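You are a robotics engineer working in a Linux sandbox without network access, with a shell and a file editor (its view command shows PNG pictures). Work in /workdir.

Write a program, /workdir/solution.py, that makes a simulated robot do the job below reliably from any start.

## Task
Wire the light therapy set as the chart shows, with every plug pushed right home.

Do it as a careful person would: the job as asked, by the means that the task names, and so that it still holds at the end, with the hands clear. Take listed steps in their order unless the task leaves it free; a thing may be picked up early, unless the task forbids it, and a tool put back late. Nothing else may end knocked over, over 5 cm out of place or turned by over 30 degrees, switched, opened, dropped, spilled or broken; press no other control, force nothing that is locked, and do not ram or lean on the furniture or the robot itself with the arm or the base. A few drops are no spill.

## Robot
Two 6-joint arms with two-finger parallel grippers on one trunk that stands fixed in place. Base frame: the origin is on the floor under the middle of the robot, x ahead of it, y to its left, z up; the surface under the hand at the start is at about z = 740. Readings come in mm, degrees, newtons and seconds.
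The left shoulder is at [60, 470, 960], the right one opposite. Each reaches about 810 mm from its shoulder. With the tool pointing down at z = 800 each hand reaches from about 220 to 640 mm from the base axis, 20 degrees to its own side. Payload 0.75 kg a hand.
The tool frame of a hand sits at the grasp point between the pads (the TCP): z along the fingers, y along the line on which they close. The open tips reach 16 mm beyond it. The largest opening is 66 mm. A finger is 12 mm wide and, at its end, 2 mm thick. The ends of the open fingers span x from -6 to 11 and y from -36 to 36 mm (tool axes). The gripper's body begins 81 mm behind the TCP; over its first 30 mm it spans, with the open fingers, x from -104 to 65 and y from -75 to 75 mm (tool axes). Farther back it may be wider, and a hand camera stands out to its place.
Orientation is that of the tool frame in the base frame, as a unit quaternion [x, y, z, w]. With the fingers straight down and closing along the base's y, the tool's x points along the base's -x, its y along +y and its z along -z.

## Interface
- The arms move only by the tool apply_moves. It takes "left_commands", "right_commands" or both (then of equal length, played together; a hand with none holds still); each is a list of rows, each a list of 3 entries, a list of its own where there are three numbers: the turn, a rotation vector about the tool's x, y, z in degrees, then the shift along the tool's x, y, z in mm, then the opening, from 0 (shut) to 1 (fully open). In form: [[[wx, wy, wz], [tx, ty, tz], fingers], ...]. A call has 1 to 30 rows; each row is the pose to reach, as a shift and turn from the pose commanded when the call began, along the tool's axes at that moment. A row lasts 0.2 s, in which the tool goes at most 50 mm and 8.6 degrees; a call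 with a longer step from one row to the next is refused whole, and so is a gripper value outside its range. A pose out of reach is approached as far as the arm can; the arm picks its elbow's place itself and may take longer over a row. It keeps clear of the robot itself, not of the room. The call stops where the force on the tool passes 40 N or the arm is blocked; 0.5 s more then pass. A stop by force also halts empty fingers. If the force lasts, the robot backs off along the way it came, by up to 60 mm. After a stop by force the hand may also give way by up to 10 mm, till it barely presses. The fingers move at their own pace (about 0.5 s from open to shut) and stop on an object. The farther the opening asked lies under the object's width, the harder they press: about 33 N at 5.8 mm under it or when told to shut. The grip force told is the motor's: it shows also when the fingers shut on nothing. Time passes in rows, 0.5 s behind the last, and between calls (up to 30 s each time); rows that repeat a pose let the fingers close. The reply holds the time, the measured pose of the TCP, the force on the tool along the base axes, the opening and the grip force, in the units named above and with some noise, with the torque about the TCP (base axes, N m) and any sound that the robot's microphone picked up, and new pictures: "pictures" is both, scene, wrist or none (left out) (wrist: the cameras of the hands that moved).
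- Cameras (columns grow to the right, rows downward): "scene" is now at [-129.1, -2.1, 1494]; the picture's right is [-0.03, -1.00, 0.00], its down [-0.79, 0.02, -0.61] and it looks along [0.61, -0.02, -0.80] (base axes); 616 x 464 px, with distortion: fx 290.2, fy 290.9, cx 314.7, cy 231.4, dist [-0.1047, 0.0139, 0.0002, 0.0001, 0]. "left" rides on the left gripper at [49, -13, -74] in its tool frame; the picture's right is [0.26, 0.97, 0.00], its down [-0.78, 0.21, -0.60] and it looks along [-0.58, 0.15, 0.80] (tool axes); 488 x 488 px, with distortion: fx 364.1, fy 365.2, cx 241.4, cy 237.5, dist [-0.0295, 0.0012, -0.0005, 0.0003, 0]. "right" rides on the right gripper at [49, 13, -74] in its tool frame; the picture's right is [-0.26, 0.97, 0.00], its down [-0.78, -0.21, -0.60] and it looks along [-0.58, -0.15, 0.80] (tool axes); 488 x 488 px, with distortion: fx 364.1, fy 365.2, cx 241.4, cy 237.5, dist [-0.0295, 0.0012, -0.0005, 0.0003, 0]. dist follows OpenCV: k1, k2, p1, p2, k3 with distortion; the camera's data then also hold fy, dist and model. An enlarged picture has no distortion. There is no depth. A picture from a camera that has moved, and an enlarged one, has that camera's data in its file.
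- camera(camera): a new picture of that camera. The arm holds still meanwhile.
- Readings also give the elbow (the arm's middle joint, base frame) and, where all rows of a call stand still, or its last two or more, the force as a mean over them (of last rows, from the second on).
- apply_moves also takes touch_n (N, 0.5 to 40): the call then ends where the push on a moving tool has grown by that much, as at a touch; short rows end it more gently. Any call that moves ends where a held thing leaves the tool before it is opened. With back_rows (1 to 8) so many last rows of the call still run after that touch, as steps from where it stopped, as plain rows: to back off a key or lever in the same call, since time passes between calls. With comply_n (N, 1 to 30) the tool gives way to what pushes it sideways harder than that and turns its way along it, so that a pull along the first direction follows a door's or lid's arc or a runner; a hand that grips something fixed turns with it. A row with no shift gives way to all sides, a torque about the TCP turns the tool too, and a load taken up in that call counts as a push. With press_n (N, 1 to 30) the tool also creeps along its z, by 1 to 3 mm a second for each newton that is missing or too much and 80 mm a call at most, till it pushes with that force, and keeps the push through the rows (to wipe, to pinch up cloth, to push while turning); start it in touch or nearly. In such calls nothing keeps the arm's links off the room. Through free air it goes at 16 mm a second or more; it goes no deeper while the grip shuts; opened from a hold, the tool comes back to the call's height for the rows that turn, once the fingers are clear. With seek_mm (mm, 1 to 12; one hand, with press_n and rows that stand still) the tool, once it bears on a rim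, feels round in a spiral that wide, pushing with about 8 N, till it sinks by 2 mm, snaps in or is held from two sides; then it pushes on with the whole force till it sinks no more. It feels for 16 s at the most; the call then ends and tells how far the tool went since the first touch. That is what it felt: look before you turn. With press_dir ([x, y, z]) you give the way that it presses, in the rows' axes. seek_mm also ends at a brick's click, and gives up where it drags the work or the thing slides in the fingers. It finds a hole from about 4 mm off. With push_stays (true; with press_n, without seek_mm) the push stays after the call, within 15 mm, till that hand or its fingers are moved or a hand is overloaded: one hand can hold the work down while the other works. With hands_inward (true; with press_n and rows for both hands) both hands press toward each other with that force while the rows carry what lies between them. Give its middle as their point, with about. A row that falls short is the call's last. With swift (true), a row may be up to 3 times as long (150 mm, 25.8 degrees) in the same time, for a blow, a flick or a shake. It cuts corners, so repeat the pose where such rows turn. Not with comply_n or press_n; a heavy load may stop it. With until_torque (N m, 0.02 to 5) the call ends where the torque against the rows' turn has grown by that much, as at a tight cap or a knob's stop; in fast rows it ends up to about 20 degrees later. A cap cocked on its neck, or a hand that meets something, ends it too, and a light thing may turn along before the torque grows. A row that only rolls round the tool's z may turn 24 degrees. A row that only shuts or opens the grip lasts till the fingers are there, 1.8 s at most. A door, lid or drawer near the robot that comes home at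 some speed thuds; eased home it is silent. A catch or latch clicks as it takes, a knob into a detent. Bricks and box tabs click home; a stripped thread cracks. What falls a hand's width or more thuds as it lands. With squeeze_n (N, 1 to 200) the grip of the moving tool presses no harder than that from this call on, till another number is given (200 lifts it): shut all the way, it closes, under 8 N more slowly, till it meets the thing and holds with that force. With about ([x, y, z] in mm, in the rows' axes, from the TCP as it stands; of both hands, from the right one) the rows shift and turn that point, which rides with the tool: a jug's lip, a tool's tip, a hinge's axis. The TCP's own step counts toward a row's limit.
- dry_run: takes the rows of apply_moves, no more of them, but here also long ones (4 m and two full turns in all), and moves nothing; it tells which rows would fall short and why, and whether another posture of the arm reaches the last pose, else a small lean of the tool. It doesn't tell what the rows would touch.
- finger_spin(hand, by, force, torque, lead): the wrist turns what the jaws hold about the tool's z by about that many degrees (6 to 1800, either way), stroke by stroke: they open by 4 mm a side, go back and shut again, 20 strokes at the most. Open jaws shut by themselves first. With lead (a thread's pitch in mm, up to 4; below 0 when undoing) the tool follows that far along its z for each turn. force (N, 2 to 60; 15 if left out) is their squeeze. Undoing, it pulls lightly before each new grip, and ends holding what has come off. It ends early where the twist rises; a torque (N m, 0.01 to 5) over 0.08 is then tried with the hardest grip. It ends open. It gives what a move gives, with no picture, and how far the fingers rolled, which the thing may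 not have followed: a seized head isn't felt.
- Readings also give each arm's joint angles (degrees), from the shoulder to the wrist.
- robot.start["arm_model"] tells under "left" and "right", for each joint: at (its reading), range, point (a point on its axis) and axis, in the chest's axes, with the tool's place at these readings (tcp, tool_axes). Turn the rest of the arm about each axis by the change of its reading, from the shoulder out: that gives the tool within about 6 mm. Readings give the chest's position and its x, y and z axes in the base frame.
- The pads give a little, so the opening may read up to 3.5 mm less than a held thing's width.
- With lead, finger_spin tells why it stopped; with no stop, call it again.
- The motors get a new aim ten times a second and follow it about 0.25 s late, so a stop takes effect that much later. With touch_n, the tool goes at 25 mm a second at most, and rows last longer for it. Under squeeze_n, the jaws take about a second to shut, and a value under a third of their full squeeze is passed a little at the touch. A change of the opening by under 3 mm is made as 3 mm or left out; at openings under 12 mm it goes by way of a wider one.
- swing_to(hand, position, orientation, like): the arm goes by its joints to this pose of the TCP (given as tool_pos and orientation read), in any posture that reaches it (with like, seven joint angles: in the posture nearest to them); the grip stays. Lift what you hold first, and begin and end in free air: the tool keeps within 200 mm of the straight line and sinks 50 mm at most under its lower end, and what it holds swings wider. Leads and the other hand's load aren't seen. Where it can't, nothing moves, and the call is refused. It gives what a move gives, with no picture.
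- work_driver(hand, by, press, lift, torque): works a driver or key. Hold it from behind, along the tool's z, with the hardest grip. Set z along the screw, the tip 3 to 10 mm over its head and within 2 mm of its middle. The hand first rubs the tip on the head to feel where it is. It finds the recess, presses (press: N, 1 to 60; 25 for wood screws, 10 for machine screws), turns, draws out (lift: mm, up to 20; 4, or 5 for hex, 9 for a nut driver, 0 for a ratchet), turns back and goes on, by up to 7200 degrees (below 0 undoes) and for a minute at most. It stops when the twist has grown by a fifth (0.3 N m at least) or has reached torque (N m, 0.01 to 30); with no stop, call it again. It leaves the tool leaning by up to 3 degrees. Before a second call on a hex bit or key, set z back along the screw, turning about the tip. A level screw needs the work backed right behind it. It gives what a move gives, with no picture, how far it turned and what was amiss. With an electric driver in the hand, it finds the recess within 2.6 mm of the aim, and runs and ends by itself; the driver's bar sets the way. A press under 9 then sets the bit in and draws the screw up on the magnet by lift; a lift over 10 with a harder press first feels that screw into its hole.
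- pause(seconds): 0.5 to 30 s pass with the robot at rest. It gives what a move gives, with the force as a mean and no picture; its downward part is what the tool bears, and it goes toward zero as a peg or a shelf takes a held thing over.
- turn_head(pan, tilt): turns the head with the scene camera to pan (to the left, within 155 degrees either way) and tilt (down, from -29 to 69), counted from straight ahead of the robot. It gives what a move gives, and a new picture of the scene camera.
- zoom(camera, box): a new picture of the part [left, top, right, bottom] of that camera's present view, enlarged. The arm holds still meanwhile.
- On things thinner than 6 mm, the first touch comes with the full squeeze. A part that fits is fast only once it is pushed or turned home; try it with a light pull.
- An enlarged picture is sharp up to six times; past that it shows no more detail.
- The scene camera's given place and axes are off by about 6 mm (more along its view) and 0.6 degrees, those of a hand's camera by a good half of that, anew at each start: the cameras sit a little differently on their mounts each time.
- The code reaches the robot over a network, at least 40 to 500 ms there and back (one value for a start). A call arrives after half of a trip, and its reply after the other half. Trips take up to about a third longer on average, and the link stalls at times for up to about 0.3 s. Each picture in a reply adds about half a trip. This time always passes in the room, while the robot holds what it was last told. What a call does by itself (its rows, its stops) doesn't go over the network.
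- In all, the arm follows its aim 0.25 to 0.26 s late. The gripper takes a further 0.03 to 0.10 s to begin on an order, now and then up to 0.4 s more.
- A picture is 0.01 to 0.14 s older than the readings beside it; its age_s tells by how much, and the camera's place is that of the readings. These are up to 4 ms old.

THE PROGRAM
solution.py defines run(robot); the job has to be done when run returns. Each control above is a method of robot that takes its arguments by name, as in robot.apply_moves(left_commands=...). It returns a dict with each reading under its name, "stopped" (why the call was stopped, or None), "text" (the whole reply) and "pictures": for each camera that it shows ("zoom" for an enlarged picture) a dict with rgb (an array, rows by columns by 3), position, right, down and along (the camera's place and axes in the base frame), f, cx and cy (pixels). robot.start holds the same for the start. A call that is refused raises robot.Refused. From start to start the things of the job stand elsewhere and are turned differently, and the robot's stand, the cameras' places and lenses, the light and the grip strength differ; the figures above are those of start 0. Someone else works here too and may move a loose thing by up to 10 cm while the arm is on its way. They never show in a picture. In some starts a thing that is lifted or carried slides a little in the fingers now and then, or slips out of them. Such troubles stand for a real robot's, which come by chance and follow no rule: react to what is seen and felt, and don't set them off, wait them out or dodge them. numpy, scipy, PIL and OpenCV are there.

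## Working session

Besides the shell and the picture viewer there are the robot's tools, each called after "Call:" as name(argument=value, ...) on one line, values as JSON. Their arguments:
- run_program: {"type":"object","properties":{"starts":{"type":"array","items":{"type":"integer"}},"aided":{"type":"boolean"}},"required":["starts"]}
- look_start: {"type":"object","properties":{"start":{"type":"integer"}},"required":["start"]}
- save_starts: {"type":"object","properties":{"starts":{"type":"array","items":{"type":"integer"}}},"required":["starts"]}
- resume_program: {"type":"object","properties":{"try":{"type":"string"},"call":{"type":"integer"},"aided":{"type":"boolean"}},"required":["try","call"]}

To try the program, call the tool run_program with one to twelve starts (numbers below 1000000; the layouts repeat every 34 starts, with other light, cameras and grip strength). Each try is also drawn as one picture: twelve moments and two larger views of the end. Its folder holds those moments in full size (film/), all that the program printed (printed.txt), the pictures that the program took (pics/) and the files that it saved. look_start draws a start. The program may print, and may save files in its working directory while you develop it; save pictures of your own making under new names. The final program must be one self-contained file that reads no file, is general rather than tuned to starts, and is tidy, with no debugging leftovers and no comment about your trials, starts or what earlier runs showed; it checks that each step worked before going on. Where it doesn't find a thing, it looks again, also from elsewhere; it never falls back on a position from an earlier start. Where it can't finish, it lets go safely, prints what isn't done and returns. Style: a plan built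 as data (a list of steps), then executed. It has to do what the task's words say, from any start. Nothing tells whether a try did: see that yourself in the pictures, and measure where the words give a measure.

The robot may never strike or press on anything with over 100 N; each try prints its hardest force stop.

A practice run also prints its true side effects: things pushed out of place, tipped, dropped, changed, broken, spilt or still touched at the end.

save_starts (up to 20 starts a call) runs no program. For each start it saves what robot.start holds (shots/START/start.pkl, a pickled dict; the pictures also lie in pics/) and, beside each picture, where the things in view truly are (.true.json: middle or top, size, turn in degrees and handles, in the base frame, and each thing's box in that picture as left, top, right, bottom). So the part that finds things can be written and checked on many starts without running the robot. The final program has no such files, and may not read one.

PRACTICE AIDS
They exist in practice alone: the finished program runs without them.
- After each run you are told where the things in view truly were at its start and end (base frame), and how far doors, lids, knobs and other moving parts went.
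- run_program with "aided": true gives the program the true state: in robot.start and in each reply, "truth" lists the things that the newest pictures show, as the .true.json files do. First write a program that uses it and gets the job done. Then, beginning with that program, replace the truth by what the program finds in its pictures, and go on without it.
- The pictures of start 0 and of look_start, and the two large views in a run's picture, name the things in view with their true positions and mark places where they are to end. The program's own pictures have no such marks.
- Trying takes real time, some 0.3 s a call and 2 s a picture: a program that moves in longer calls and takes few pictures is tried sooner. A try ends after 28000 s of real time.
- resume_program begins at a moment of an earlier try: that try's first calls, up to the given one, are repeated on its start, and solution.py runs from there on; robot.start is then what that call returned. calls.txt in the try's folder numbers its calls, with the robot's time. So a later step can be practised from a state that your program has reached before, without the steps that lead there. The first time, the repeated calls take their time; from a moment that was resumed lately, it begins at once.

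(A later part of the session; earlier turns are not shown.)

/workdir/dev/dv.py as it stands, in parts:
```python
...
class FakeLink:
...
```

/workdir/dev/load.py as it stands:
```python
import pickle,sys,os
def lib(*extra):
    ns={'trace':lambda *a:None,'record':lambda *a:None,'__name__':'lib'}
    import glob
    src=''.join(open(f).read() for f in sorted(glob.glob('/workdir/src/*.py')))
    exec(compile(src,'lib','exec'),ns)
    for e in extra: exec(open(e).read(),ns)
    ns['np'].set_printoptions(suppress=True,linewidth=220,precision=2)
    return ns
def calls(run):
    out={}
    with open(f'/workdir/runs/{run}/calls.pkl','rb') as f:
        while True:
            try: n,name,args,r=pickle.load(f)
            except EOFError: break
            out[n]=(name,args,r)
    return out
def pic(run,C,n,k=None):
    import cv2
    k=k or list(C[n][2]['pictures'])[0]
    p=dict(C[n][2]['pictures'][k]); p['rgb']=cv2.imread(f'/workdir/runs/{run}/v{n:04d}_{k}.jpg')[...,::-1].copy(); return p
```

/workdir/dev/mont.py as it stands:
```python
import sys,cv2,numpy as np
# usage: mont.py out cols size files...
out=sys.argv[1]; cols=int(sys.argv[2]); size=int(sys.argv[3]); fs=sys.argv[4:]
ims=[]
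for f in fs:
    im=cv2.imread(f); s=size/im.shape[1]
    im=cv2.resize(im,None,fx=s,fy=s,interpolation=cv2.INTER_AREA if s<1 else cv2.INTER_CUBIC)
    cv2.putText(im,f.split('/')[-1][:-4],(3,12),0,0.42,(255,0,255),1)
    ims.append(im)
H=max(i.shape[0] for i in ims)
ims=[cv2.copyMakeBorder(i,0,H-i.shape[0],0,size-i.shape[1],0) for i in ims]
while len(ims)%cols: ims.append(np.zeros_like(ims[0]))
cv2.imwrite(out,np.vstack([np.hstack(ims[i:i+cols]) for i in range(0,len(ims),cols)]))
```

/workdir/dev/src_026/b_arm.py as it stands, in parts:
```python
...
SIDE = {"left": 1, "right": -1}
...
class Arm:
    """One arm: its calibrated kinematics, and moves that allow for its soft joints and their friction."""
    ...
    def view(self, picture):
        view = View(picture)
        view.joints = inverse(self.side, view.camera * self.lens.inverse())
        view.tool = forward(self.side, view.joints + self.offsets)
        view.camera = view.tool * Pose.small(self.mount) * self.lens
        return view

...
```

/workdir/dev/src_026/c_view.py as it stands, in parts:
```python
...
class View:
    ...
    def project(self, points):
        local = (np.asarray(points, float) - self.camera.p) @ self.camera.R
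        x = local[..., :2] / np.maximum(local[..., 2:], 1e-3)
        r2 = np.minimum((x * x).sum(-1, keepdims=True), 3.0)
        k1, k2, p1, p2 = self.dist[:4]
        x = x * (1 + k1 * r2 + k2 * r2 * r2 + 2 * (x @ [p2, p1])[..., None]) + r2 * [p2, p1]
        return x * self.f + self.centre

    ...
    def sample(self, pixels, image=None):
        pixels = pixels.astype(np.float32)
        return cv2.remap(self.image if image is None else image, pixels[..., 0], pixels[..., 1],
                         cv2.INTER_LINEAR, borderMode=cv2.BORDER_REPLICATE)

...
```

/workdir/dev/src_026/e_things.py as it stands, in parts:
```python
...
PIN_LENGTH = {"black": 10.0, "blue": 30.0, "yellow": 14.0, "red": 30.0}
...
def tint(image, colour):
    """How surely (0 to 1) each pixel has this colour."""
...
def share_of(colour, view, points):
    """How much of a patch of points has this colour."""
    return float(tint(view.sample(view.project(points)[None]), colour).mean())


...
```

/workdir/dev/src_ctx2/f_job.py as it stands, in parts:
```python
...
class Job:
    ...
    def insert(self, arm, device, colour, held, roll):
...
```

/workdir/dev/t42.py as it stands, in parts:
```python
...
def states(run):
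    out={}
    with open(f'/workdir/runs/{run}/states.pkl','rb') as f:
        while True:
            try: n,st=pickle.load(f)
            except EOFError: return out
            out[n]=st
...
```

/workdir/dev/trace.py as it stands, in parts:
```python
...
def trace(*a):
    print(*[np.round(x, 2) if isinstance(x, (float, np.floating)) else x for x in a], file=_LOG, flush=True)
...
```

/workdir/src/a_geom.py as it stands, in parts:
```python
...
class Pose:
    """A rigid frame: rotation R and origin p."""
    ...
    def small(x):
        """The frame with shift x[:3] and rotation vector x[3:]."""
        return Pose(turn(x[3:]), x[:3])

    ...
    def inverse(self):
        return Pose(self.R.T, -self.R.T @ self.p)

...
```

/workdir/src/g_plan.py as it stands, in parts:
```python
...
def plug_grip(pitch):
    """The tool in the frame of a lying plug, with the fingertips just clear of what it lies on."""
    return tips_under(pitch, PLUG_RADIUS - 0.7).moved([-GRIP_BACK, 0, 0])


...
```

View /workdir/runs/028_start100/film.png

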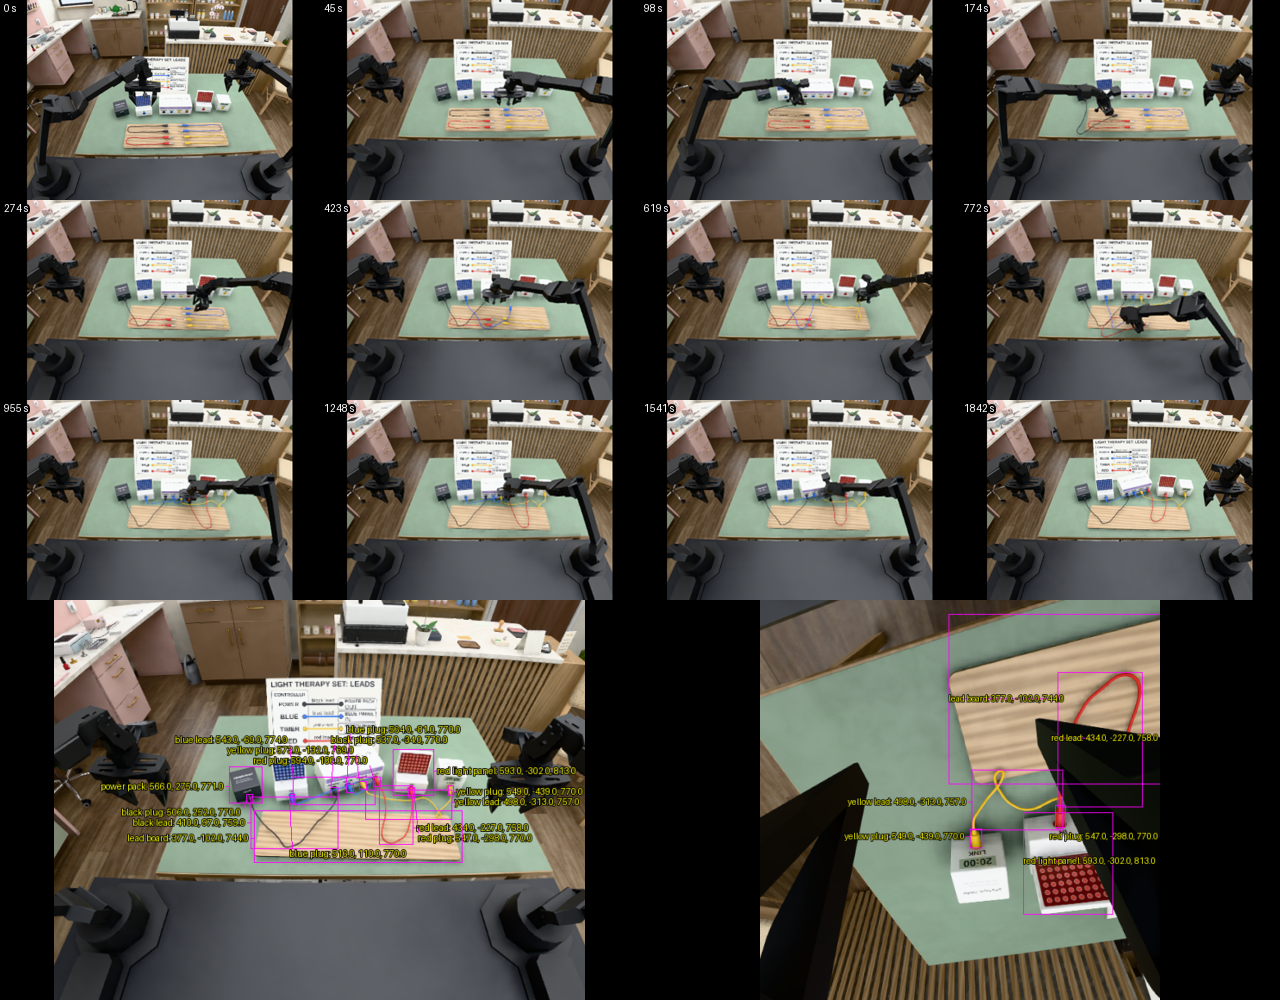

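```bash
cd /workdir && grep -v "leads\| at -\|candidate\|^survey\|^down" runs/028_start100/trace.txt | awk '/STEP connect \(.controller., .red/{f=1} f' | cut -c1-150 | head -130
```

```text
STEP connect ('controller', 'red', 'near') 550 853.5
way inf right 20 0 [495.24   7.44 747.5 ] 39.89 least 0.73
haul right [438.49 -36.79 751.  ] 40.0 20 [-75.24 -78.48   0.  ]
cord 4.8 [434.45 -40.07 765.29] 40.0
cord width 3.7
cord width 3.7
STEP connect ('controller', 'red', 'near') 584 902.9
way 0.73 right 20 0 [414.83 -73.2  756.5 ] 39.83 least 0.73
inspect controller 0.84 [ 0.01 -1.17 -0.1   0.08 -0.24  0.02] [530.41 -91.02 739.9 ]
hover [0.8, 0.27, 0.81, 0.79] [0.79, 0.32, 0.8, 0.78] [421.47 -65.21 754.3 ] [10.22  1.89 -2.2   0.03 -0.67  4.9 ]
close 0.77 [419.98 -66.24 756.54] [-1.76  0.32  2.27 -0.    0.49 -0.31]
  [s0595]
shut 13.6 [ 0.26 -0.   -0.06]
carry 1 [407.46 -92.47 807.3 ] [ 1.65 -0.06 -0.49]
carry 2 [ 410.16 -103.72  808.35] [ 1.36 -0.67 -0.23]
carry 3 [ 412.85 -114.96  809.41] [ 0.88 -1.56 -0.28]
carry 4 [ 415.55 -126.2   810.46] [ 1.31 -0.11 -0.44]
carry 5 [ 418.25 -137.44  811.51] [ 1.32 -1.23 -0.53]
carry 6 [ 420.94 -148.68  812.56] [ 1.27 -1.4   0.59]
carry 7 [ 423.64 -159.93  813.61] [ 1.61 -1.42  0.03]
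carry 8 [ 426.33 -171.17  814.67] [ 1.18 -1.05  0.14]
sight plug 0.76 0.62 [ 5.54  0.05 -0.05 -0.   -0.23  1.76]
sight socket [0.97, 0.9, 0.95] [0.42 0.82 0.28]
  [s0610]
sight plug 0.76 0.71 [-0.06 -0.02  0.05 -0.01 -0.16 -0.01]
sight socket [0.95, 0.74, 0.91] [-0.24 -0.2   0.1 ]
  [s0613]
#617 poke tip [ 1.79  1.22 -0.02] tilt [0.2  0.02] F [-8. -4.  3.] [('red plug', [497, -177, 770]), ('light cont', [590, -100, 782])]
#618 F=2.0 16 -16 tip [4.66 1.04 0.77] tilt [0.44 0.72] F [ 8.  9. -7.] [('red plug', [500, -178, 770]), ('light cont', [590, -100, 782])]
watch 0.38 [ 0.74  0.06 -0.58 -0.02  0.01  0.34]
  [s0619]
#620 F=4.0 16 -16 tip [9.95 0.34 2.9 ] tilt [0.48 1.  ] F [ 7.  8. -7.] [('red plug', [506, -178, 771]), ('light cont', [590, -100, 782])]
#621 F=3.5 16 -16 tip [13.    0.37  0.08] tilt [0.18 0.29] F [ 6. 10. -6.] [('red plug', [509, -178, 771]), ('light cont', [590, -100, 782])]
#622 F=3.5 16 -16 tip [16.56  0.09 -0.02] tilt [0.2  0.42] F [ 7.  9. -7.] [('red plug', [513, -178, 771]), ('light cont', [590, -100, 782])]
#623 F=3.5 16 -16 tip [18.65 -0.04 -0.38] tilt [0.17 0.07] F [ 5.  9. -6.] [('red plug', [515, -178, 770]), ('light cont', [590, -100, 782])]
#624 F=3.5 16 -16 tip [20.18  0.27 -0.36] tilt [0.28 0.31] F [ 6.  9. -5.] [('red plug', [516, -178, 770]), ('light cont', [590, -100, 782])]
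#625 F=3.5 16 -16 tip [21.27 -0.   -0.62] tilt [0.27 0.18] F [ 6.  9. -7.] [('red plug', [517, -178, 770]), ('light cont', [590, -100, 782])]
#626 F=4.0 16 -16 tip [23.11  0.31 -0.46] tilt [0.28 0.43] F [ 4.  9. -7.] [('red plug', [518, -178, 770]), ('light cont', [590, -100, 782])]
#627 F=4.0 16 -16 tip [24.43 -0.16 -0.12] tilt [0.28 0.43] F [ 4.  8. -5.] [('red plug', [520, -178, 770]), ('light cont', [590, -100, 782])]
#628 F=4.0 16 -16 tip [26.04  0.11 -0.16] tilt [0.28 0.33] F [ 5.  8. -5.] [('red plug', [521, -178, 770]), ('light cont', [590, -100, 782])]
#629 F=4.0 16 -16 tip [27.27 -0.25  0.24] tilt [0.29 0.55] F [ 5.  8. -4.] [('red plug', [522, -178, 770]), ('light cont', [590, -100, 782])]
#630 F=4.0 16 -16 tip [27.68 -0.   -0.26] tilt [0.41 0.35] F [ 3.  7. -5.] [('red plug', [523, -178, 770]), ('light cont', [590, -100, 782])]
#631 F=4.5 16 -16 tip [28.06  0.27  0.02] tilt [0.4 0.1] F [ 1.  8. -3.] [('red plug', [523, -178, 770]), ('light cont', [590, -100, 782])]
watch 0.31 [-0.42 -0.63 -1.22  0.04  0.02  0.23]
  [s0632]
#633 F=5.5 16 -16 tip [28.44  0.35 -0.03] tilt [0.57 0.31] F [ 0.  8. -4.] [('red plug', [523, -178, 770]), ('light cont', [590, -100, 782])]
#634 F=6.5 16 -16 tip [28.76  0.13 -0.49] tilt [ 0.61 -0.01] F [ 0.  7. -3.] [('red plug', [523, -178, 770]), ('light cont', [590, -100, 782])]
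watch 0.31 [-0.42 -0.92 -1.07  0.03  0.03  0.23]
  [s0635]
#636 F=7.5 16 -16 tip [29.15  0.13 -0.27] tilt [0.59 0.09] F [-1.  7. -4.] [('red plug', [523, -178, 770]), ('light cont', [590, -100, 782])]
#637 F=8.5 16 -16 tip [29.36 -0.03 -0.13] tilt [0.6 0.2] F [-3.  7. -2.] [('red plug', [523, -178, 770]), ('light cont', [590, -100, 782])]
watch 0.31 [-0.2  -0.98 -0.69  0.02  0.04  0.23]
  [s0638]
#639 F=9.5 16 -16 tip [29.76  0.05  0.03] tilt [0.58 0.32] F [-4.  7. -2.] [('red plug', [523, -178, 770]), ('light cont', [590, -100, 782])]
#640 F=10.5 16 -16 tip [30.68  0.26 -0.27] tilt [0.71 0.32] F [-4.  8. -2.] [('red plug', [524, -178, 770]), ('light cont', [590, -100, 782])]
watch 0.31 [-0.45 -0.85 -0.93  0.03  0.04  0.27]
  [s0641]
#642 F=11.0 16 -16 tip [31.09  0.02 -0.12] tilt [0.59 0.44] F [-6.  7. -2.] [('red plug', [524, -178, 770]), ('light cont', [590, -100, 782])]
#643 F=11.5 16 -16 tip [31.47  0.26 -0.1 ] tilt [0.79 0.43] F [-7.  6. -1.] [('red plug', [524, -178, 770]), ('light cont', [590, -100, 782])]
watch 0.31 [ 0.02 -1.11 -0.77  0.02  0.05  0.31]
  [s0644]
#645 F=12.0 16 -16 tip [32.18  0.26 -0.04] tilt [0.92 0.21] F [-6.  7. -2.] [('red plug', [524, -178, 770]), ('light cont', [590, -100, 782])]
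#646 F=12.0 16 -16 tip [32.72 -0.02  0.05] tilt [0.84 0.46] F [-7.  6. -1.] [('red plug', [524, -178, 770]), ('light cont', [591, -100, 782])]
watch 0.32 [ 0.41 -1.34 -0.53  0.01  0.03  0.38]
  [s0647]
#648 F=12.0 16 -16 tip [33.41 -0.28 -0.12] tilt [0.8  0.45] F [-6.  6. -1.] [('red plug', [524, -178, 770]), ('light cont', [591, -100, 782])]
#649 F=12.0 16 -16 tip [34.19 -0.31 -0.51] tilt [0.77 0.32] F [-7.  7. -2.] [('red plug', [524, -178, 770]), ('light cont', [591, -100, 782])]
watch 0.3 [ 0.4  -1.22 -0.54  0.01  0.04  0.39]
  [s0650]
#651 F=12.0 16 -16 tip [34.53  0.14  0.  ] tilt [0.83 0.33] F [-9.  6.  0.] [('red plug', [524, -178, 770]), ('light cont', [591, -100, 782])]
#652 F=12.0 16 -16 tip [35.33 -0.04 -0.3 ] tilt [0.82 0.23] F [-7.  6. -2.] [('red plug', [525, -178, 770]), ('light cont', [591, -100, 782])]
watch 0.31 [ 0.77 -1.34 -0.22  0.01  0.07  0.42]
  [s0653]
#654 F=12.0 16 -16 tip [36.14  0.08 -0.24] tilt [0.94 0.23] F [-8.  7. -1.] [('red plug', [525, -178, 770]), ('light cont', [591, -100, 782])]
#655 F=12.0 16 -16 tip [36.52 -0.   -0.46] tilt [0.81 0.  ] F [-7.  6. -1.] [('red plug', [525, -178, 770]), ('light cont', [591, -100, 782])]
watch 0.3 [ 1.03 -1.05 -0.31  0.    0.07  0.46]
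  [s0656]
#657 F=12.0 16 -16 tip [37.04  0.    0.01] tilt [0.92 0.35] F [-7.  7. -1.] [('red plug', [525, -178, 770]), ('light cont', [591, -100, 782])]
#658 F=12.0 16 -16 tip [37.65 -0.28 -0.3 ] tilt [0.83 0.13] F [-8.  7. -2.] [('red plug', [525, -178, 770]), ('light cont', [591, -100, 782])]
watch 0.3 [ 1.09 -1.27  0.26 -0.03  0.06  0.48]
  [s0659]
#660 F=12.0 16 -16 tip [38.16 -0.04 -0.14] tilt [0.94 0.24] F [-7.  6. -0.] [('red plug', [525, -178, 770]), ('light cont', [591, -100, 782])]
#661 F=12.0 16 -16 tip [38.82 -0.02 -0.56] tilt [ 0.89 -0.01] F [-7.  7. -1.] [('red plug', [525, -178, 770]), ('light cont', [591, -100, 782])]
watch 0.29 [ 1.56 -1.38  0.56 -0.05  0.05  0.49]
  [s0662]
#663 F=12.0 16 -16 tip [39.34 -0.11 -0.06] tilt [0.89 0.32] F [-7.  7. -2.] [('red plug', [525, -178, 770]), ('light cont', [591, -100, 782])]
#664 F=12.0 16 -16 tip [39.88  0.13 -0.06] tilt [1.05 0.14] F [-7.  8. -1.] [('red plug', [525, -178, 770]), ('light cont', [591, -100, 782])]
watch 0.28 [ 1.42 -1.2   0.72 -0.06  0.07  0.49]
  [s0665]
#666 F=12.0 16 -16 tip [40.5  -0.24  0.1 ] tilt [0.94 0.48] F [-6.  7. -2.] [('red plug', [526, -178, 770]), ('light cont', [591, -100, 782])]
inspect controller 0.75 [ 0.52 -2.35 -0.12 -0.22  0.1   0.48] [531.86 -91.33 738.99]
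  gap 0.88 1.0 [-2.75  0.45 -0.32 -0.   -0.61 -0.26]
  [s0671]
RESULT controller red False 2.75 [('red plug', [525, -178, 770]), ('light cont', [591, -100, 782])]
STEP connect ('controller', 'red', 'near') 671 1092.8
inspect controller 0.76 [-0.3  -0.9  -0.75 -0.12 -0.06 -0.06] [531.6  -91.3  739.25]
  gap 0.88 1.0 [-3.04  0.48 -0.24 -0.   -0.47 -0.31]
  [s0677]
inspect controller 0.8 [ 0.33  1.18 -0.02  0.03  0.14  0.02] [531.9  -90.11 739.23]
  gap 0.89 1.0 [-3.02  0.39 -0.14 -0.   -0.06 -0.41]
  [s0679]
inspect controller 0.79 [-0.12 -0.42  0.22  0.09 -0.08 -0.  ] [531.79 -90.53 739.45]
  gap 0.88 1.0 [-2.9   0.4  -0.22  0.   -0.34 -0.36]
  [s0681]
shut 13.6 [-0.68 -0.    0.26]
watch 0.28 [ 0.06 -0.35  0.86 -0.06 -0.08 -0.04]
  [s0687]
#688 F=4.0 16 -16 tip [27.    0.73 -0.39] tilt [0.36 0.01] F [ 4.  8. -5.] [('red plug', [525, -179, 770]), ('light cont', [591, -100, 782])]
#689 F=5.0 16 -16 tip [26.89  0.61 -0.34] tilt [0.44 0.23] F [ 3.  8. -3.] [('red plug', [525, -179, 770]), ('light cont', [591, -100, 782])]
watch 0.27 [ 0.24 -0.18  0.75 -0.05 -0.03 -0.02]
  [s0690]
#691 F=6.0 16 -16 tip [27.    0.34 -0.15] tilt [0.35 0.24] F [ 2.  8. -3.] [('red plug', [525, -179, 770]), ('light cont', [591, -100, 782])]
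#692 F=7.0 16 -16 tip [27.2   0.36 -0.07] tilt [0.34 0.13] F [-1.  6. -3.] [('red plug', [525, -179, 770]), ('light cont', [591, -100, 782])]
watch 0.27 [ 0.39 -0.71  0.71 -0.05 -0.05  0.01]
  [s0693]
#694 F=8.0 16 -16 tip [27.43  0.23  0.17] tilt [0.38 0.46] F [ 0.  8. -3.] [('red plug', [525, -179, 770]), ('light cont', [591, -100, 782])]
#695 F=9.0 16 -16 tip [27.88  0.06 -0.18] tilt [0.18 0.12] F [-2.  8. -2.] [('red plug', [525, -178, 770]), ('light cont', [592, -100, 782])]
watch 0.28 [ 0.42 -0.93  0.75 -0.04 -0.04  0.09]
  [s0696]
#697 F=9.5 16 -16 tip [28.24  0.27  0.19] tilt [0.38 0.36] F [-3.  8. -1.] [('red plug', [525, -178, 770]), ('light cont', [592, -100, 782])]
#698 F=10.5 16 -16 tip [28.21  0.03  0.03] tilt [0.32 0.34] F [-5.  9. -2.] [('red plug', [526, -178, 770]), ('light cont', [592, -100, 782])]
watch 0.27 [ 0.92 -1.    0.9  -0.06 -0.04  0.13]
  [s0699]
#700 F=11.5 16 -16 tip [28.49  0.03 -0.12] tilt [0.39 0.21] F [-5.  8. -2.] [('red plug', [526, -178, 770]), ('light cont', [592, -100, 782])]
#701 F=12.0 16 -16 tip [29.04  0.35  0.32] tilt [0.47 0.35] F [-5.  9. -3.] [('red plug', [526, -179, 770]), ('light cont', [592, -100, 782])]
watch 0.27 [ 0.8  -1.11  0.73 -0.05 -0.04  0.18]
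  [s0702]
#703 F=12.0 16 -16 tip [29.64 -0.1  -0.08] tilt [0.67 0.44] F [-6.  8. -3.] [('red plug', [526, -179, 770]), ('light cont', [592, -100, 782])]
#704 F=12.0 16 -16 tip [30.04 -0.15 -0.04] tilt [0.56 0.44] F [-7.  7. -2.] [('red plug', [526, -179, 770]), ('light cont', [592, -100, 782])]
watch 0.26 [ 1.19 -1.23  0.72 -0.05 -0.02  0.29]
```

```bash
cd /workdir/runs/028_start100 && ls v05[89]* v06[0-3]* v067* | tr '\n' ' '; python3 /workdir/dev/mont.py /workdir/dev/m.png 3 488 $(ls v0593* v0595* v0610* v0619* v0632* v0671* v0679* v0681* v0586* 2>/dev/null)
```

```text
v0587_zoom.jpg v0588_zoom.jpg v0589_zoom.jpg v0591_right.jpg v0593_right.jpg v0595_zoom.jpg v0610_zoom.jpg v0613_zoom.jpg v0619_right.jpg v0632_right.jpg v0635_right.jpg v0638_right.jpg v0671_right.jpg v0673_zoom.jpg v0674_zoom.jpg v0675_zoom.jpg v0677_right.jpg v0679_right.jpg 
```

View /workdir/dev/m.png

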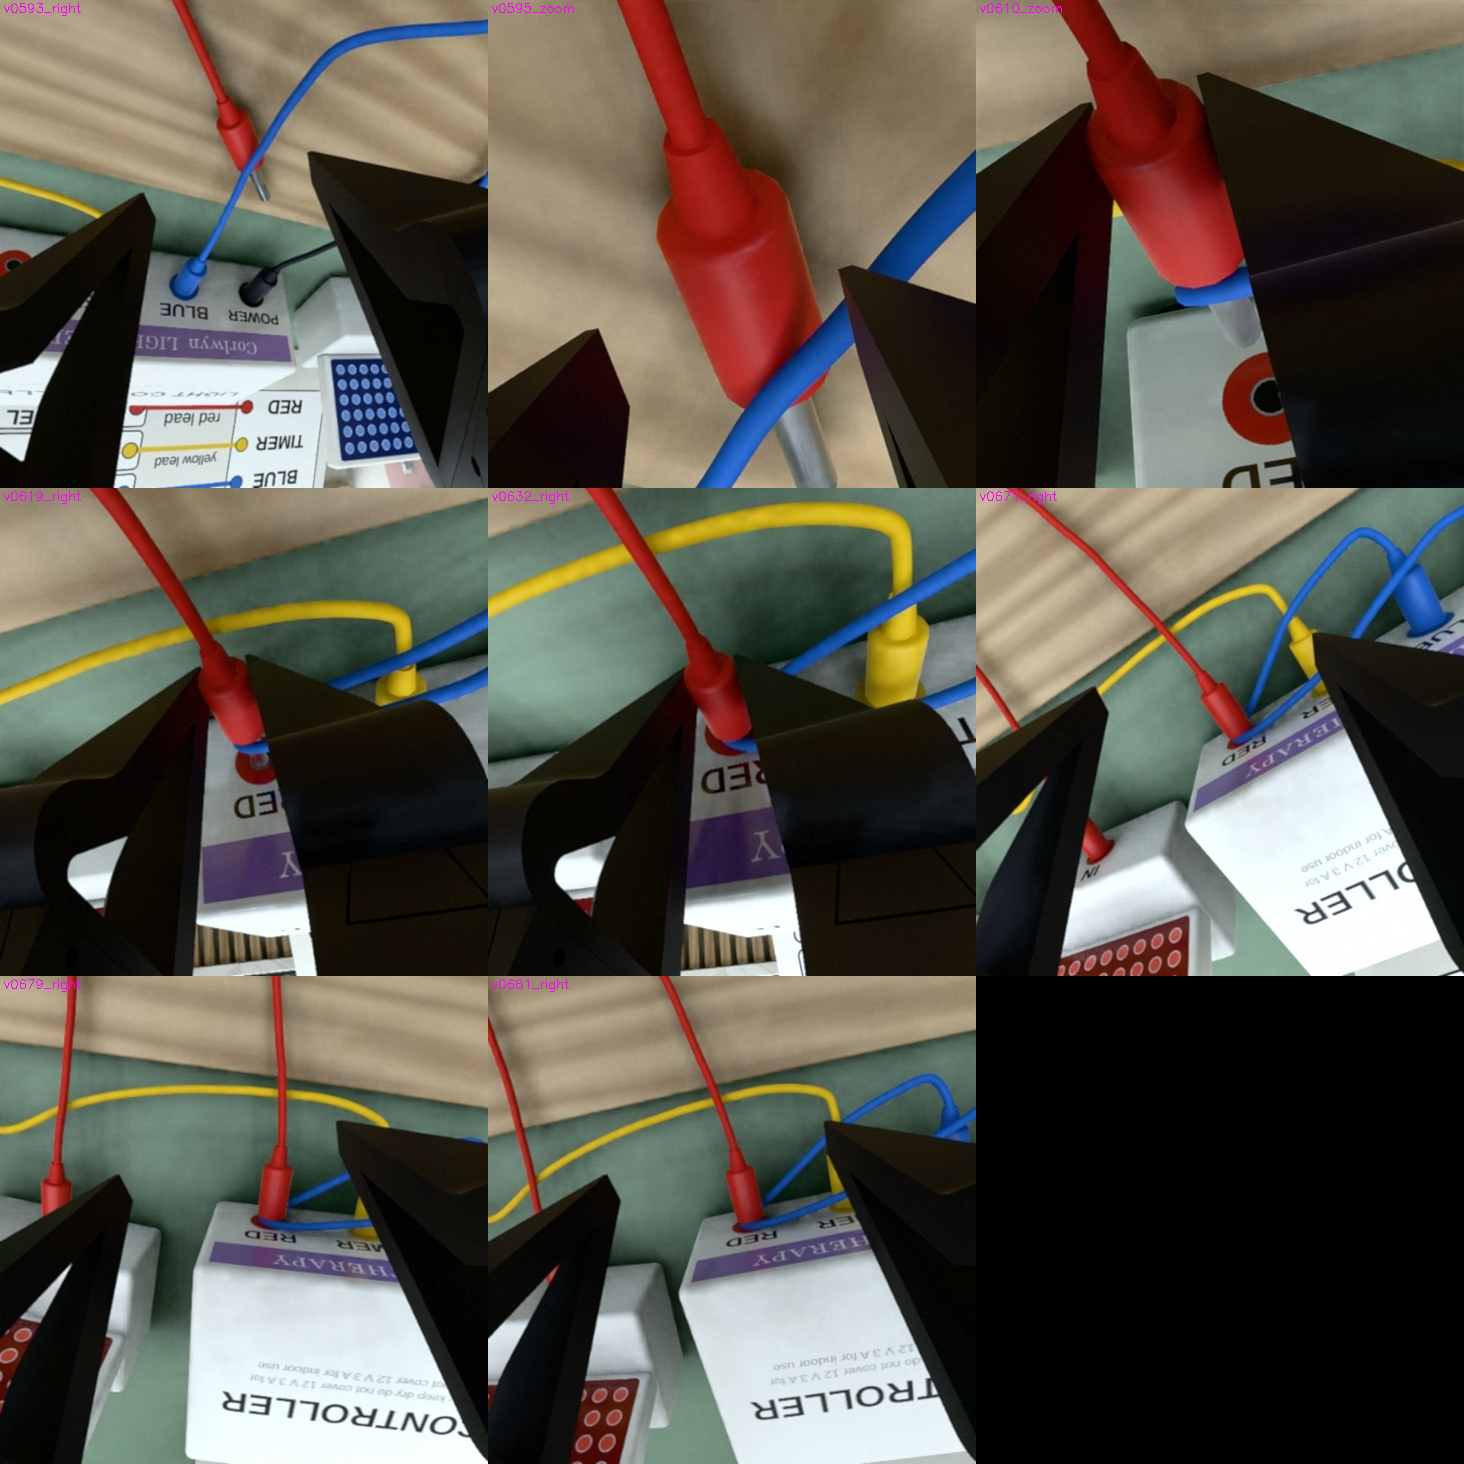

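```bash
cd /workdir; cat dev/t42.py | head -40; cat src/a_geom.py | sed -n 10,109p; cat src/c_view.py; grep -n "width\]\|width \|blocked" runs/028_start44/trace.txt runs/028_start53/trace.txt | grep -v "cord width" | cut -c1-400
```

```text
"""collect inspect cases: (run, view call, device, colour, entered, home, corrected scene guess)"""
import sys; sys.path.insert(0,'/workdir/dev')
from dv import *
def states(run):
    out={}
    with open(f'/workdir/runs/{run}/states.pkl','rb') as f:
        while True:
            try: n,st=pickle.load(f)
            except EOFError: return out
            out[n]=st
def setup(run):
    C=calls(run); link=FakeLink(int(run.split('start')[1])%34); arms=[Arm(link,n) for n in SIDE]
    x=pickle.load(open(f'/workdir/dev/cal/{run}.pkl','rb'))
    for arm,p in zip(arms,x[:24].reshape(2,12)): arm.offsets,arm.mount=p[:6],p[6:]
    return C,{a.name:a for a in arms},Pose.small(x[24:30])
def scene_views(run,C,n,hm):
    z=[k for k in range(1,n) if C[k][0]=='zoom' and C[k][1]['camera']=='scene'][-3:]
    vs=[View(pic(run,C,k)) for k in z]
    for v in vs: v.camera=v.camera*hm
    return z[-1],vs
if __name__=='__main__':
  for run in sys.argv[1:]:
    C,A,hm=setup(run); S=states(run); bench=Bench(); cases=[]; lastz=None
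    L=open(f'runs/{run}/trace.txt').read().split('\n'); n=0; seen=set()
    for i,l in enumerate(L):
        if l.startswith('STEP'):
            n=int(l.split()[-2]); arg=re.findall(r"'([\w ]+)'",l); st=S[n]
            for k,d in bench.devices.items(): d.entered,d.home=set(st['devices'][k][1]),set(st['devices'][k][2])
        m=re.match(r'\s+leads (\d+)',l)
        if m: n=int(m[1])
        if 'heard: snap' in l and len(arg)>1: bench.devices[arg[0]].entered.add(arg[1]); bench.devices[arg[0]].home.add(arg[1])
        if l.startswith('inspect'):
            k=n+1; assert C[k][0]=='camera',(run,k,C[k][0])
            d=bench.devices[arg[0]]
            key=(tuple(arg[:2]),tuple(sorted(d.entered)),len(arg))
            if key in seen: continue
            seen.add(key)
            z,vs=scene_views(run,C,k,hm)
            if z!=lastz: bench.locate(vs); lastz=z
            cases.append((k,arg[0],arg[1],set(d.entered),set(d.home),{kk:(dd.pose.R,dd.pose.p) for kk,dd in bench.devices.items()}))

# ---------------------------------------------------------------- geometry

UP = np.array([0.0, 0.0, 1.0])


def unit(v):
    v = np.asarray(v, float)
    return v / (np.linalg.norm(v, axis=-1, keepdims=True) + 1e-12)


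def norm(v):
    return float(np.linalg.norm(v))


def turn(degrees):
    """Rotation matrix of a rotation vector."""
    return cv2.Rodrigues(np.radians(np.asarray(degrees, float)))[0]


def turn_of(matrix):
    return np.degrees(Rotation.from_matrix(matrix).as_rotvec())


def wrap(degrees):
    return (degrees + 180.0) % 360.0 - 180.0


def heading(v):
    return math.degrees(math.atan2(v[1], v[0]))


class Pose:
    """A rigid frame: rotation R and origin p."""

    def __init__(self, R=None, p=(0, 0, 0)):
        self.R = np.eye(3) if R is None else np.asarray(R, float)
        self.p = np.asarray(p, float)

    @staticmethod
    def level(p, yaw):
        return Pose(turn([0, 0, yaw]), p)

    @staticmethod
    def small(x):
        """The frame with shift x[:3] and rotation vector x[3:]."""
        return Pose(turn(x[3:]), x[:3])

    def __mul__(self, other):
        return Pose(self.R @ other.R, self.R @ other.p + self.p)

    def __call__(self, points):
        return np.asarray(points, float) @ self.R.T + self.p

    def inverse(self):
        return Pose(self.R.T, -self.R.T @ self.p)

    def vector(self):
        return np.r_[self.p, turn_of(self.R)]

    def moved(self, shift):
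        """Shifted along the base axes."""
        return Pose(self.R, self.p + shift)

    def ahead(self, x, y=0.0, z=0.0):
        """Shifted along its own axes."""
        return Pose(self.R, self([x, y, z]))

    def turned(self, degrees):
        """Turned about its own z."""
        return Pose(self.R @ turn([0, 0, degrees]), self.p)

    def toward(self, other, part):
        return Pose(self.R @ turn(turn_of(self.R.T @ other.R) * part), self.p + (other.p - self.p) * part)

    @property
    def yaw(self):
        return heading(self.R[:, 0])


def steps_between(start, goal, shift, degrees):
    return max(1, math.ceil(norm(goal.p - start.p) / shift), math.ceil(norm(turn_of(start.R.T @ goal.R)) / degrees))


def rolled(pose, degrees):
    return pose * Pose(turn([degrees, 0, 0]))


def upright(pose, up=UP):
    """The same pose, rolled about its x so that its z is as near `up` as can be."""
    y = unit(np.cross(up, pose.R[:, 0]))
    return Pose(np.c_[pose.R[:, 0], y, np.cross(pose.R[:, 0], y)], pose.p)


def hand_frame(pitch, roll=0.0):
    """Tool axes in a frame whose x is the way a plug points: fingers down, swung forward by
    pitch and rolled about the plug, with the camera behind."""
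    return Pose(turn([roll, 0, 0]) @ turn([0, -pitch, 0]) @ np.diag([-1.0, 1.0, -1.0]))


# ---------------------------------------------------------------- pictures and edge models

class View:
    """A picture with its camera."""

    def __init__(self, picture):
        self.image = picture["rgb"].astype(np.float32)
        u, _, vt = np.linalg.svd(np.array([picture["right"], picture["down"], picture["along"]], float).T)
        self.camera = Pose(u @ vt, picture["position"])
        self.f = np.array([picture["f"], picture.get("fy", picture["f"])])
        self.centre = np.array([picture["cx"], picture["cy"]])
        self.dist = np.array(picture.get("dist", np.zeros(5)), float)
        self.size = np.array(self.image.shape[1::-1])
        self.hidden = np.zeros(self.image.shape[:2], np.uint8)

    def project(self, points):
        local = (np.asarray(points, float) - self.camera.p) @ self.camera.R
        x = local[..., :2] / np.maximum(local[..., 2:], 1e-3)
        r2 = np.minimum((x * x).sum(-1, keepdims=True), 3.0)
        k1, k2, p1, p2 = self.dist[:4]
        x = x * (1 + k1 * r2 + k2 * r2 * r2 + 2 * (x @ [p2, p1])[..., None]) + r2 * [p2, p1]
        return x * self.f + self.centre

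    def ray(self, pixels):
        pixels = np.asarray(pixels, float)
        x = ((pixels - self.centre) / self.f).reshape(-1, 1, 2)
        x = cv2.undistortPoints(x, np.eye(3), self.dist).reshape(-1, 2)
        return unit(np.c_[x, np.ones(len(x))] @ self.camera.R.T).reshape(pixels.shape[:-1] + (3,))

    def on_level(self, pixels, z):
        ray = self.ray(pixels)
        return self.camera.p + ray * ((z - self.camera.p[2]) / np.minimum(ray[..., 2:], -1e-3))

    def scale(self):
        """Pixels to the millimetre on the table, in the middle of the picture."""
        return self.f[0] / norm(self.on_level(self.size / 2, TABLE) - self.camera.p)

    def shows(self, pixels, margin=2):
        return ((pixels > margin) & (pixels < self.size - 1 - margin)).all(-1)

    def hide(self, points, margin=2):
        """Mark what a convex body covers, so far as its points lie before the camera."""
        points = points[self.camera.inverse()(points)[:, 2] > 12]
        if len(points):
            hull = cv2.convexHull(np.clip(self.project(points), -3e4, 3e4).astype(np.int32))
            cv2.fillConvexPoly(self.hidden, hull, 1)
            cv2.polylines(self.hidden, [hull], True, 1, 2 * margin + 1)

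    def open_at(self, pixels):
        u, v = np.moveaxis(np.clip(np.round(pixels), 0, self.size - 1).astype(int), -1, 0)
        return self.shows(pixels) & (self.hidden[v, u] == 0)

    def box_round(self, points, least):
        """A box of the picture's own shape, at least so many pixels wide, that holds these points."""
        pixels = self.project(points)
        low, high = pixels.min(0), pixels.max(0)
        half = self.size / 2 * min(1.0, max(least / self.size[0], *((high - low) / self.size)))
        middle = np.clip((low + high) / 2, half, self.size - half)
        return np.round(np.r_[middle - half, middle + half]).astype(int).tolist()

    def sample(self, pixels, image=None):
        pixels = pixels.astype(np.float32)
        return cv2.remap(self.image if image is None else image, pixels[..., 0], pixels[..., 1],
                         cv2.INTER_LINEAR, borderMode=cv2.BORDER_REPLICATE)

    def level_grid(self, middle, extent, z, cell):
        """Points of a level, round a middle and so far as the picture covers them, with their pixels."""
        corners = self.on_level(self.size * [(0, 0), (0, 1), (1, 0), (1, 1)], z)[:, :2]
        low = np.maximum(np.subtract(middle[:2], extent), corners.min(0))
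        high = np.maximum(np.minimum(np.add(middle[:2], extent), corners.max(0)), low + cell)
        x, y = np.meshgrid(*(np.arange(a, b, cell) for a, b in zip(low, high)), indexing="ij")
        points = np.dstack([x, y, np.full(x.shape, z)])
        return points, self.project(points)
```

```bash
cd /workdir && cat dev/dv.py | head -50; grep -B14 -A3 "SETBACK" runs/028_start44/trace.txt runs/028_start53/trace.txt | grep -v "leads\|survey\|candid" | cut -c1-200; cat > dev/t70.py <<'E'
"""shares of foreign colours round the pin in the sight pictures"""
import sys,glob; sys.path.insert(0,'/workdir/dev')
from t42 import *
def vec(s): return np.array(s.replace('[',' ').replace(']',' ').split(),float)
def sights(prefixes='02[368]*'):
  for d in sorted(glob.glob('/workdir/runs/'+prefixes)):
    run=d.split('/')[-1]; C=calls(run); S=states(run); link=FakeLink(int(run.split('start')[1])%34); A={n:Arm(link,n) for n in SIDE}
    for a,s in zip(A.values(),S[max(S)]['arms']): a.offsets,a.mount=s['offsets'],s['mount']
    want=False
    for l in open(d+'/trace.txt'):
        if l.startswith('STEP'): arg=re.findall(r"'([\w ]+)'",l); k=0
        if l.startswith('way'): w=l.split(); arm,pitch=A[w[2]],int(w[3])
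        if l.startswith('shut'): g=plug_grip(pitch).inverse(); held=Pose(g.R,g.p+vec(l[l.index('['):]))
        if l.startswith('sight plug'): held=held*Pose.small(vec(l[l.index('['):])); want=True
        if want and l.startswith('  [s'):
            n=int(l.strip()[2:-1]); want=False; k+=1
            yield run,n,k,arg,arm,arm.view(pic(run,C,n)),held
if __name__=='__main__':
    R=[]
    for run,n,k,arg,arm,v,held in sights():
        colour=arg[1]; plug=v.tool*held
        pts=plug([(x,y,6) for x in range(0,int(PIN_LENGTH[colour])+4) for y in range(-8,9,2)])
        sh={o:share_of(o,v,pts)*(PIN_LENGTH[colour]+4) for o in PIN_LENGTH if o not in(colour,'black')}
        o=max(sh,key=sh.get); R.append((sh[o],o,run,n,k,arg[:2]))
    print(len(R),np.percentile([r[0] for r in R],[50,90,97,99]))
    top=sorted(R,key=lambda r:-r[0])[:16]
    for r in top: print(round(r[0],2),*r[1:])
    import subprocess; subprocess.run(['python3','dev/mont.py','dev/m.png','4','340']+[f'runs/{r[2]}/v{r[3]:04d}_zoom.jpg' for r in top])
E
python3 dev/t70.py
```

```text
import sys,re; sys.path.insert(0,'/workdir/dev')
from load import *
globals().update(lib())
import pickle
class FakeLink:
    def __init__(s,start): s.last=pickle.load(open(f'/workdir/shots/{start}/start.pkl','rb'))
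def arms12():
    link=FakeLink(12); A={}
    for l in open('/workdir/dev/cal12.txt'):
        n=l.split()[0]; o,m=[eval(x) for x in re.findall(r'\[.*?\]',l)]
        A[n]=Arm(link,n); A[n].offsets=np.array(o); A[n].mount=np.array(m)
    return A
def getview(run,C,n,arm):
    k=n
    while 'left_tool_pos' not in C[k][2]: k-=1
    arm.link.last=C[k][2]
    return arm.view(pic(run,C,n))
def draw(v,m,scale=1,pts=None):
    im=cv2.resize(v.image[...,::-1].astype(np.uint8),None,fx=scale,fy=scale,interpolation=cv2.INTER_CUBIC)
    for mm in (m if isinstance(m,list) else [m]):
        for p,a in zip(mm.pixels,mm.agree):
            if abs(p).max()<5000: cv2.circle(im,tuple(np.round(((p+.5)*scale-.5)*16).astype(int)),14,(0,255,0) if a>.5 else (255,0,255),-1,cv2.LINE_AA,4)
    for p in (pts if pts is not None else []): cv2.drawMarker(im,tuple(np.round(p*scale).astype(int)),(255,255,0),cv2.MARKER_CROSS,12)
    return im
def sheet(ims,cols,size=380,out='/workdir/dev/m.png'):
    ims=[cv2.resize(i,(size,int(size*i.shape[0]/i.shape[1])),interpolation=cv2.INTER_AREA) for i in ims]
    H=max(i.shape[0] for i in ims); ims=[cv2.copyMakeBorder(i,0,H-i.shape[0],0,0,0) for i in ims]
    while len(ims)%cols: ims.append(np.zeros_like(ims[0]))
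    cv2.imwrite(out,np.vstack([np.hstack(ims[i:i+cols]) for i in range(0,len(ims),cols)]))
runs/028_start44/trace.txt-hover [0.98, 0.85, 0.98, 0.98] [0.94, 0.75, 0.94, 0.94] [371.96  52.61 754.69] [ 1.69 -1.48 -1.81  0.   -0.1   0.11]
runs/028_start44/trace.txt-close 0.96 [370.89  52.77 756.03] [-1.08  0.01  1.34  0.    0.29 -0.08]
runs/028_start44/trace.txt-  [s0534]
runs/028_start44/trace.txt-down -10.15 [-1.47  4.75  8.22] [-7.0, -14.4, 8.8]
runs/028_start44/trace.txt-down -8.36 [-1.56  5.15  7.92] [-2.4, 0.1, 8.9]
runs/028_start44/trace.txt-down -8.16 [-1.47  5.05  7.92] [-5.4, -10.9, 8.8]
runs/028_start44/trace.txt-shut 0.0 [ 1.38 -0.   12.63]
runs/028_start44/trace.txt:SETBACK the fingers did not shut on the red plug alone
runs/028_start44/trace.txt-STEP connect ('controller', 'red', 'near') 543 861.2
--
runs/028_start53/trace.txt-way 1.43 right 25 -8 [429.23 -31.8  756.5 ] -20.27 least 1.02
runs/028_start53/trace.txt-inspect controller 0.84 [ 1.9  -1.5  -0.3  -0.05  0.12 -0.91] [534.51 -60.25 739.7 ]
runs/028_start53/trace.txt-hover [0.85, 0.46, 0.84, 0.86] [0.83, 0.45, 0.82, 0.83] [429.72 -33.76 756.11] [ 1.13 -1.67 -0.39  0.    0.02 -0.6 ]
runs/028_start53/trace.txt-close 0.77 [429.51 -33.07 757.24] [-0.44  0.57  1.13  0.    0.21 -0.02]
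runs/028_start53/trace.txt-  [s0511]
runs/028_start53/trace.txt-down -12.2 [-3.96  6.76 10.65] [-5.5, -2.9, 14.8]
runs/028_start53/trace.txt-down -12.23 [-3.42  8.88 10.95] [-9.1, -9.9, 12.6]
runs/028_start53/trace.txt:SETBACK something lies under the fingers
runs/028_start53/trace.txt-STEP connect ('controller', 'red', 'near') 515 774.9
570 [0.   2.9  4.15 4.91]
6.8 yellow 023_start63 225 2 ['controller', 'blue']
5.96 blue 028_start85 88 1 ['power pack', 'black']
5.13 yellow 023_start63 222 1 ['controller', 'blue']
5.06 blue 023_start54 72 2 ['power pack', 'black']
5.0 blue 028_start85 91 2 ['power pack', 'black']
5.0 blue 026_start97 71 1 ['power pack', 'black']
4.86 blue 026_start38 74 2 ['power pack', 'black']
4.83 yellow 028_start100 527 2 ['red panel', 'red']
4.61 yellow 026_start37 117 2 ['controller', 'black']
4.6 blue 026_start38 71 1 ['power pack', 'black']
4.53 yellow 026_start49 380 2 ['red panel', 'red']
4.52 yellow 026_start37 114 1 ['controller', 'black']
4.51 blue 028_start40 85 1 ['power pack', 'black']
4.32 yellow 023_start56 111 1 ['controller', 'black']
4.26 yellow 026_start93 176 2 ['blue panel', 'blue']
4.24 yellow 026_start93 223 2 ['controller', 'blue']
```

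View /workdir/dev/m.png

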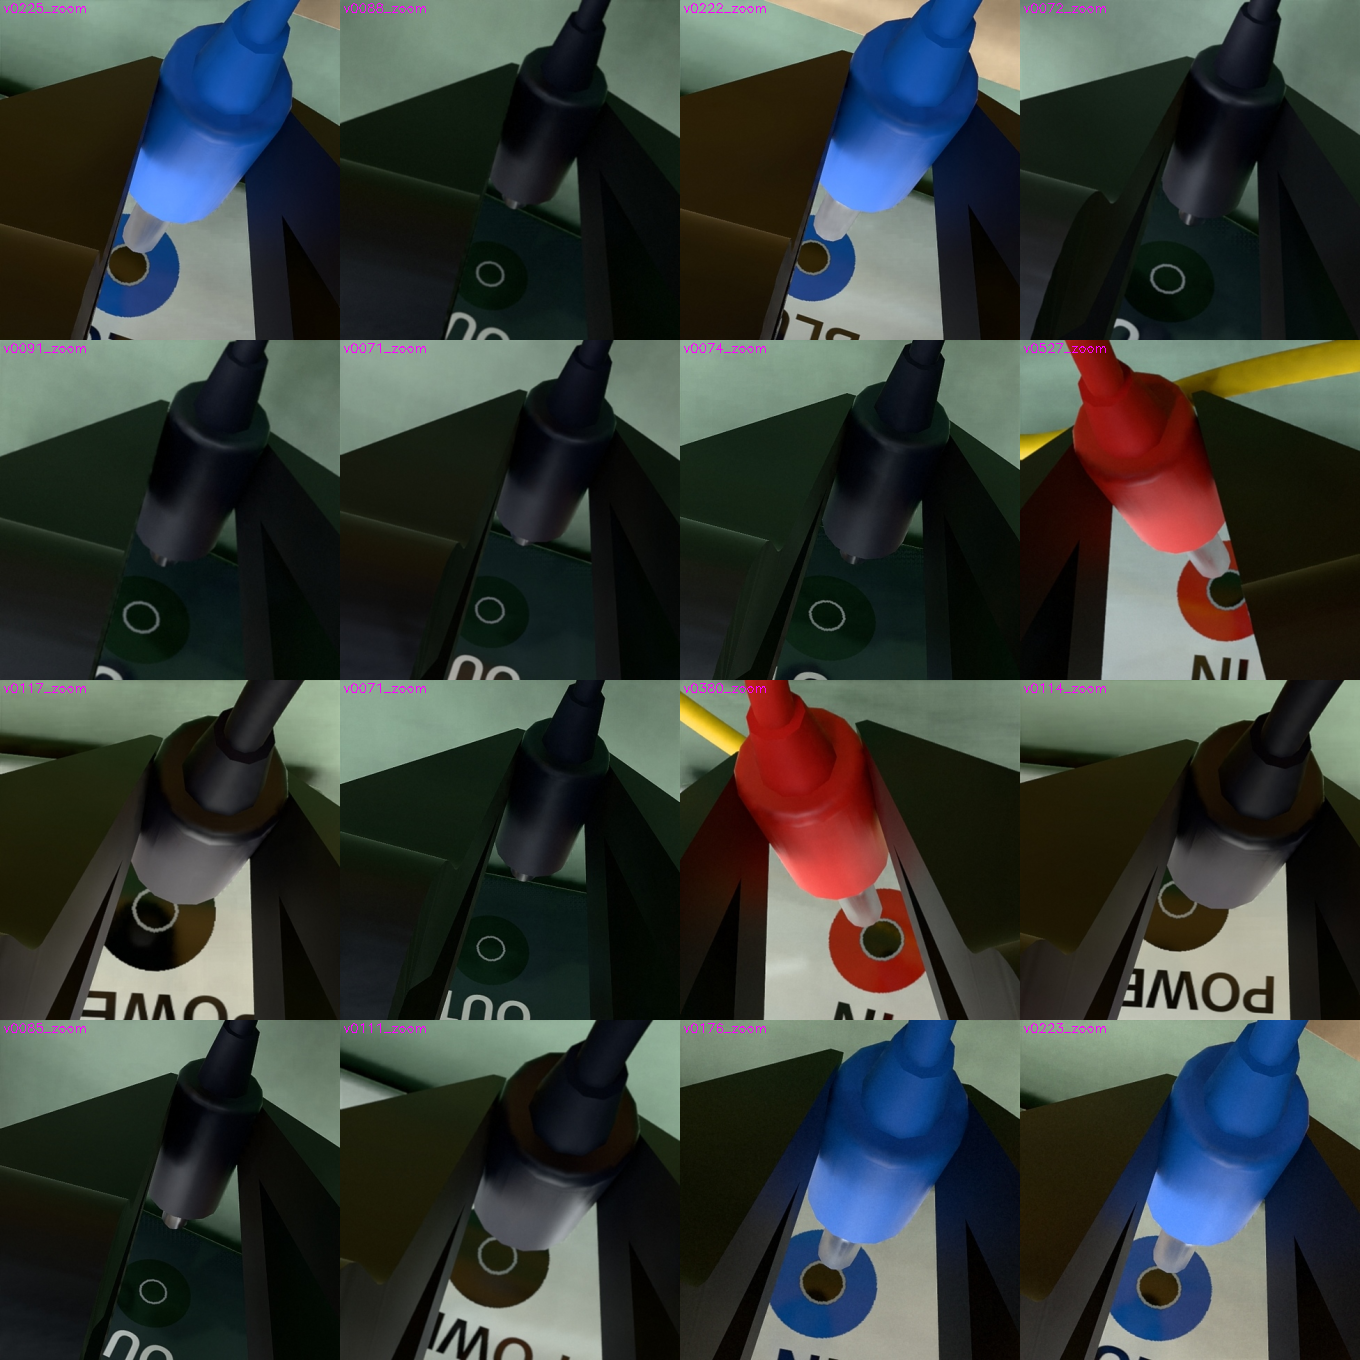

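```bash
cd /workdir && python3 - <<'E'
s=open('dev/t70.py').read()
s=s.replace("sh={o:share_of(o,v,pts)*","im=v.sample(v.project(pts)[None]); sh={o:float((tint(im,o)*(np.ptp(im,axis=-1)>60)).mean())*")
s=s.replace("[:16]","[:8]")
open('dev/t70.py','w').write(s)
E
python3 dev/t70.py; python3 dev/mont.py dev/m2.png 4 400 runs/028_start44/v0532* runs/028_start44/v0534* runs/028_start53/v0509* runs/028_start53/v0511* runs/026_start49/v041[3-6]* runs/023_start58/v044[2-5]*
```

```text
570 [0.   0.   0.12 0.47]
3.49 blue 028_start100 613 2 ['controller', 'red']
3.22 blue 028_start100 610 1 ['controller', 'red']
0.97 yellow 026_start38 401 2 ['red panel', 'red']
0.83 yellow 026_start38 398 1 ['red panel', 'red']
0.82 yellow 028_start72 482 2 ['red panel', 'red']
0.51 yellow 028_start75 486 1 ['red panel', 'red']
0.46 yellow 026_start41 374 1 ['red panel', 'red']
0.45 yellow 028_start127 481 1 ['red panel', 'red']
```

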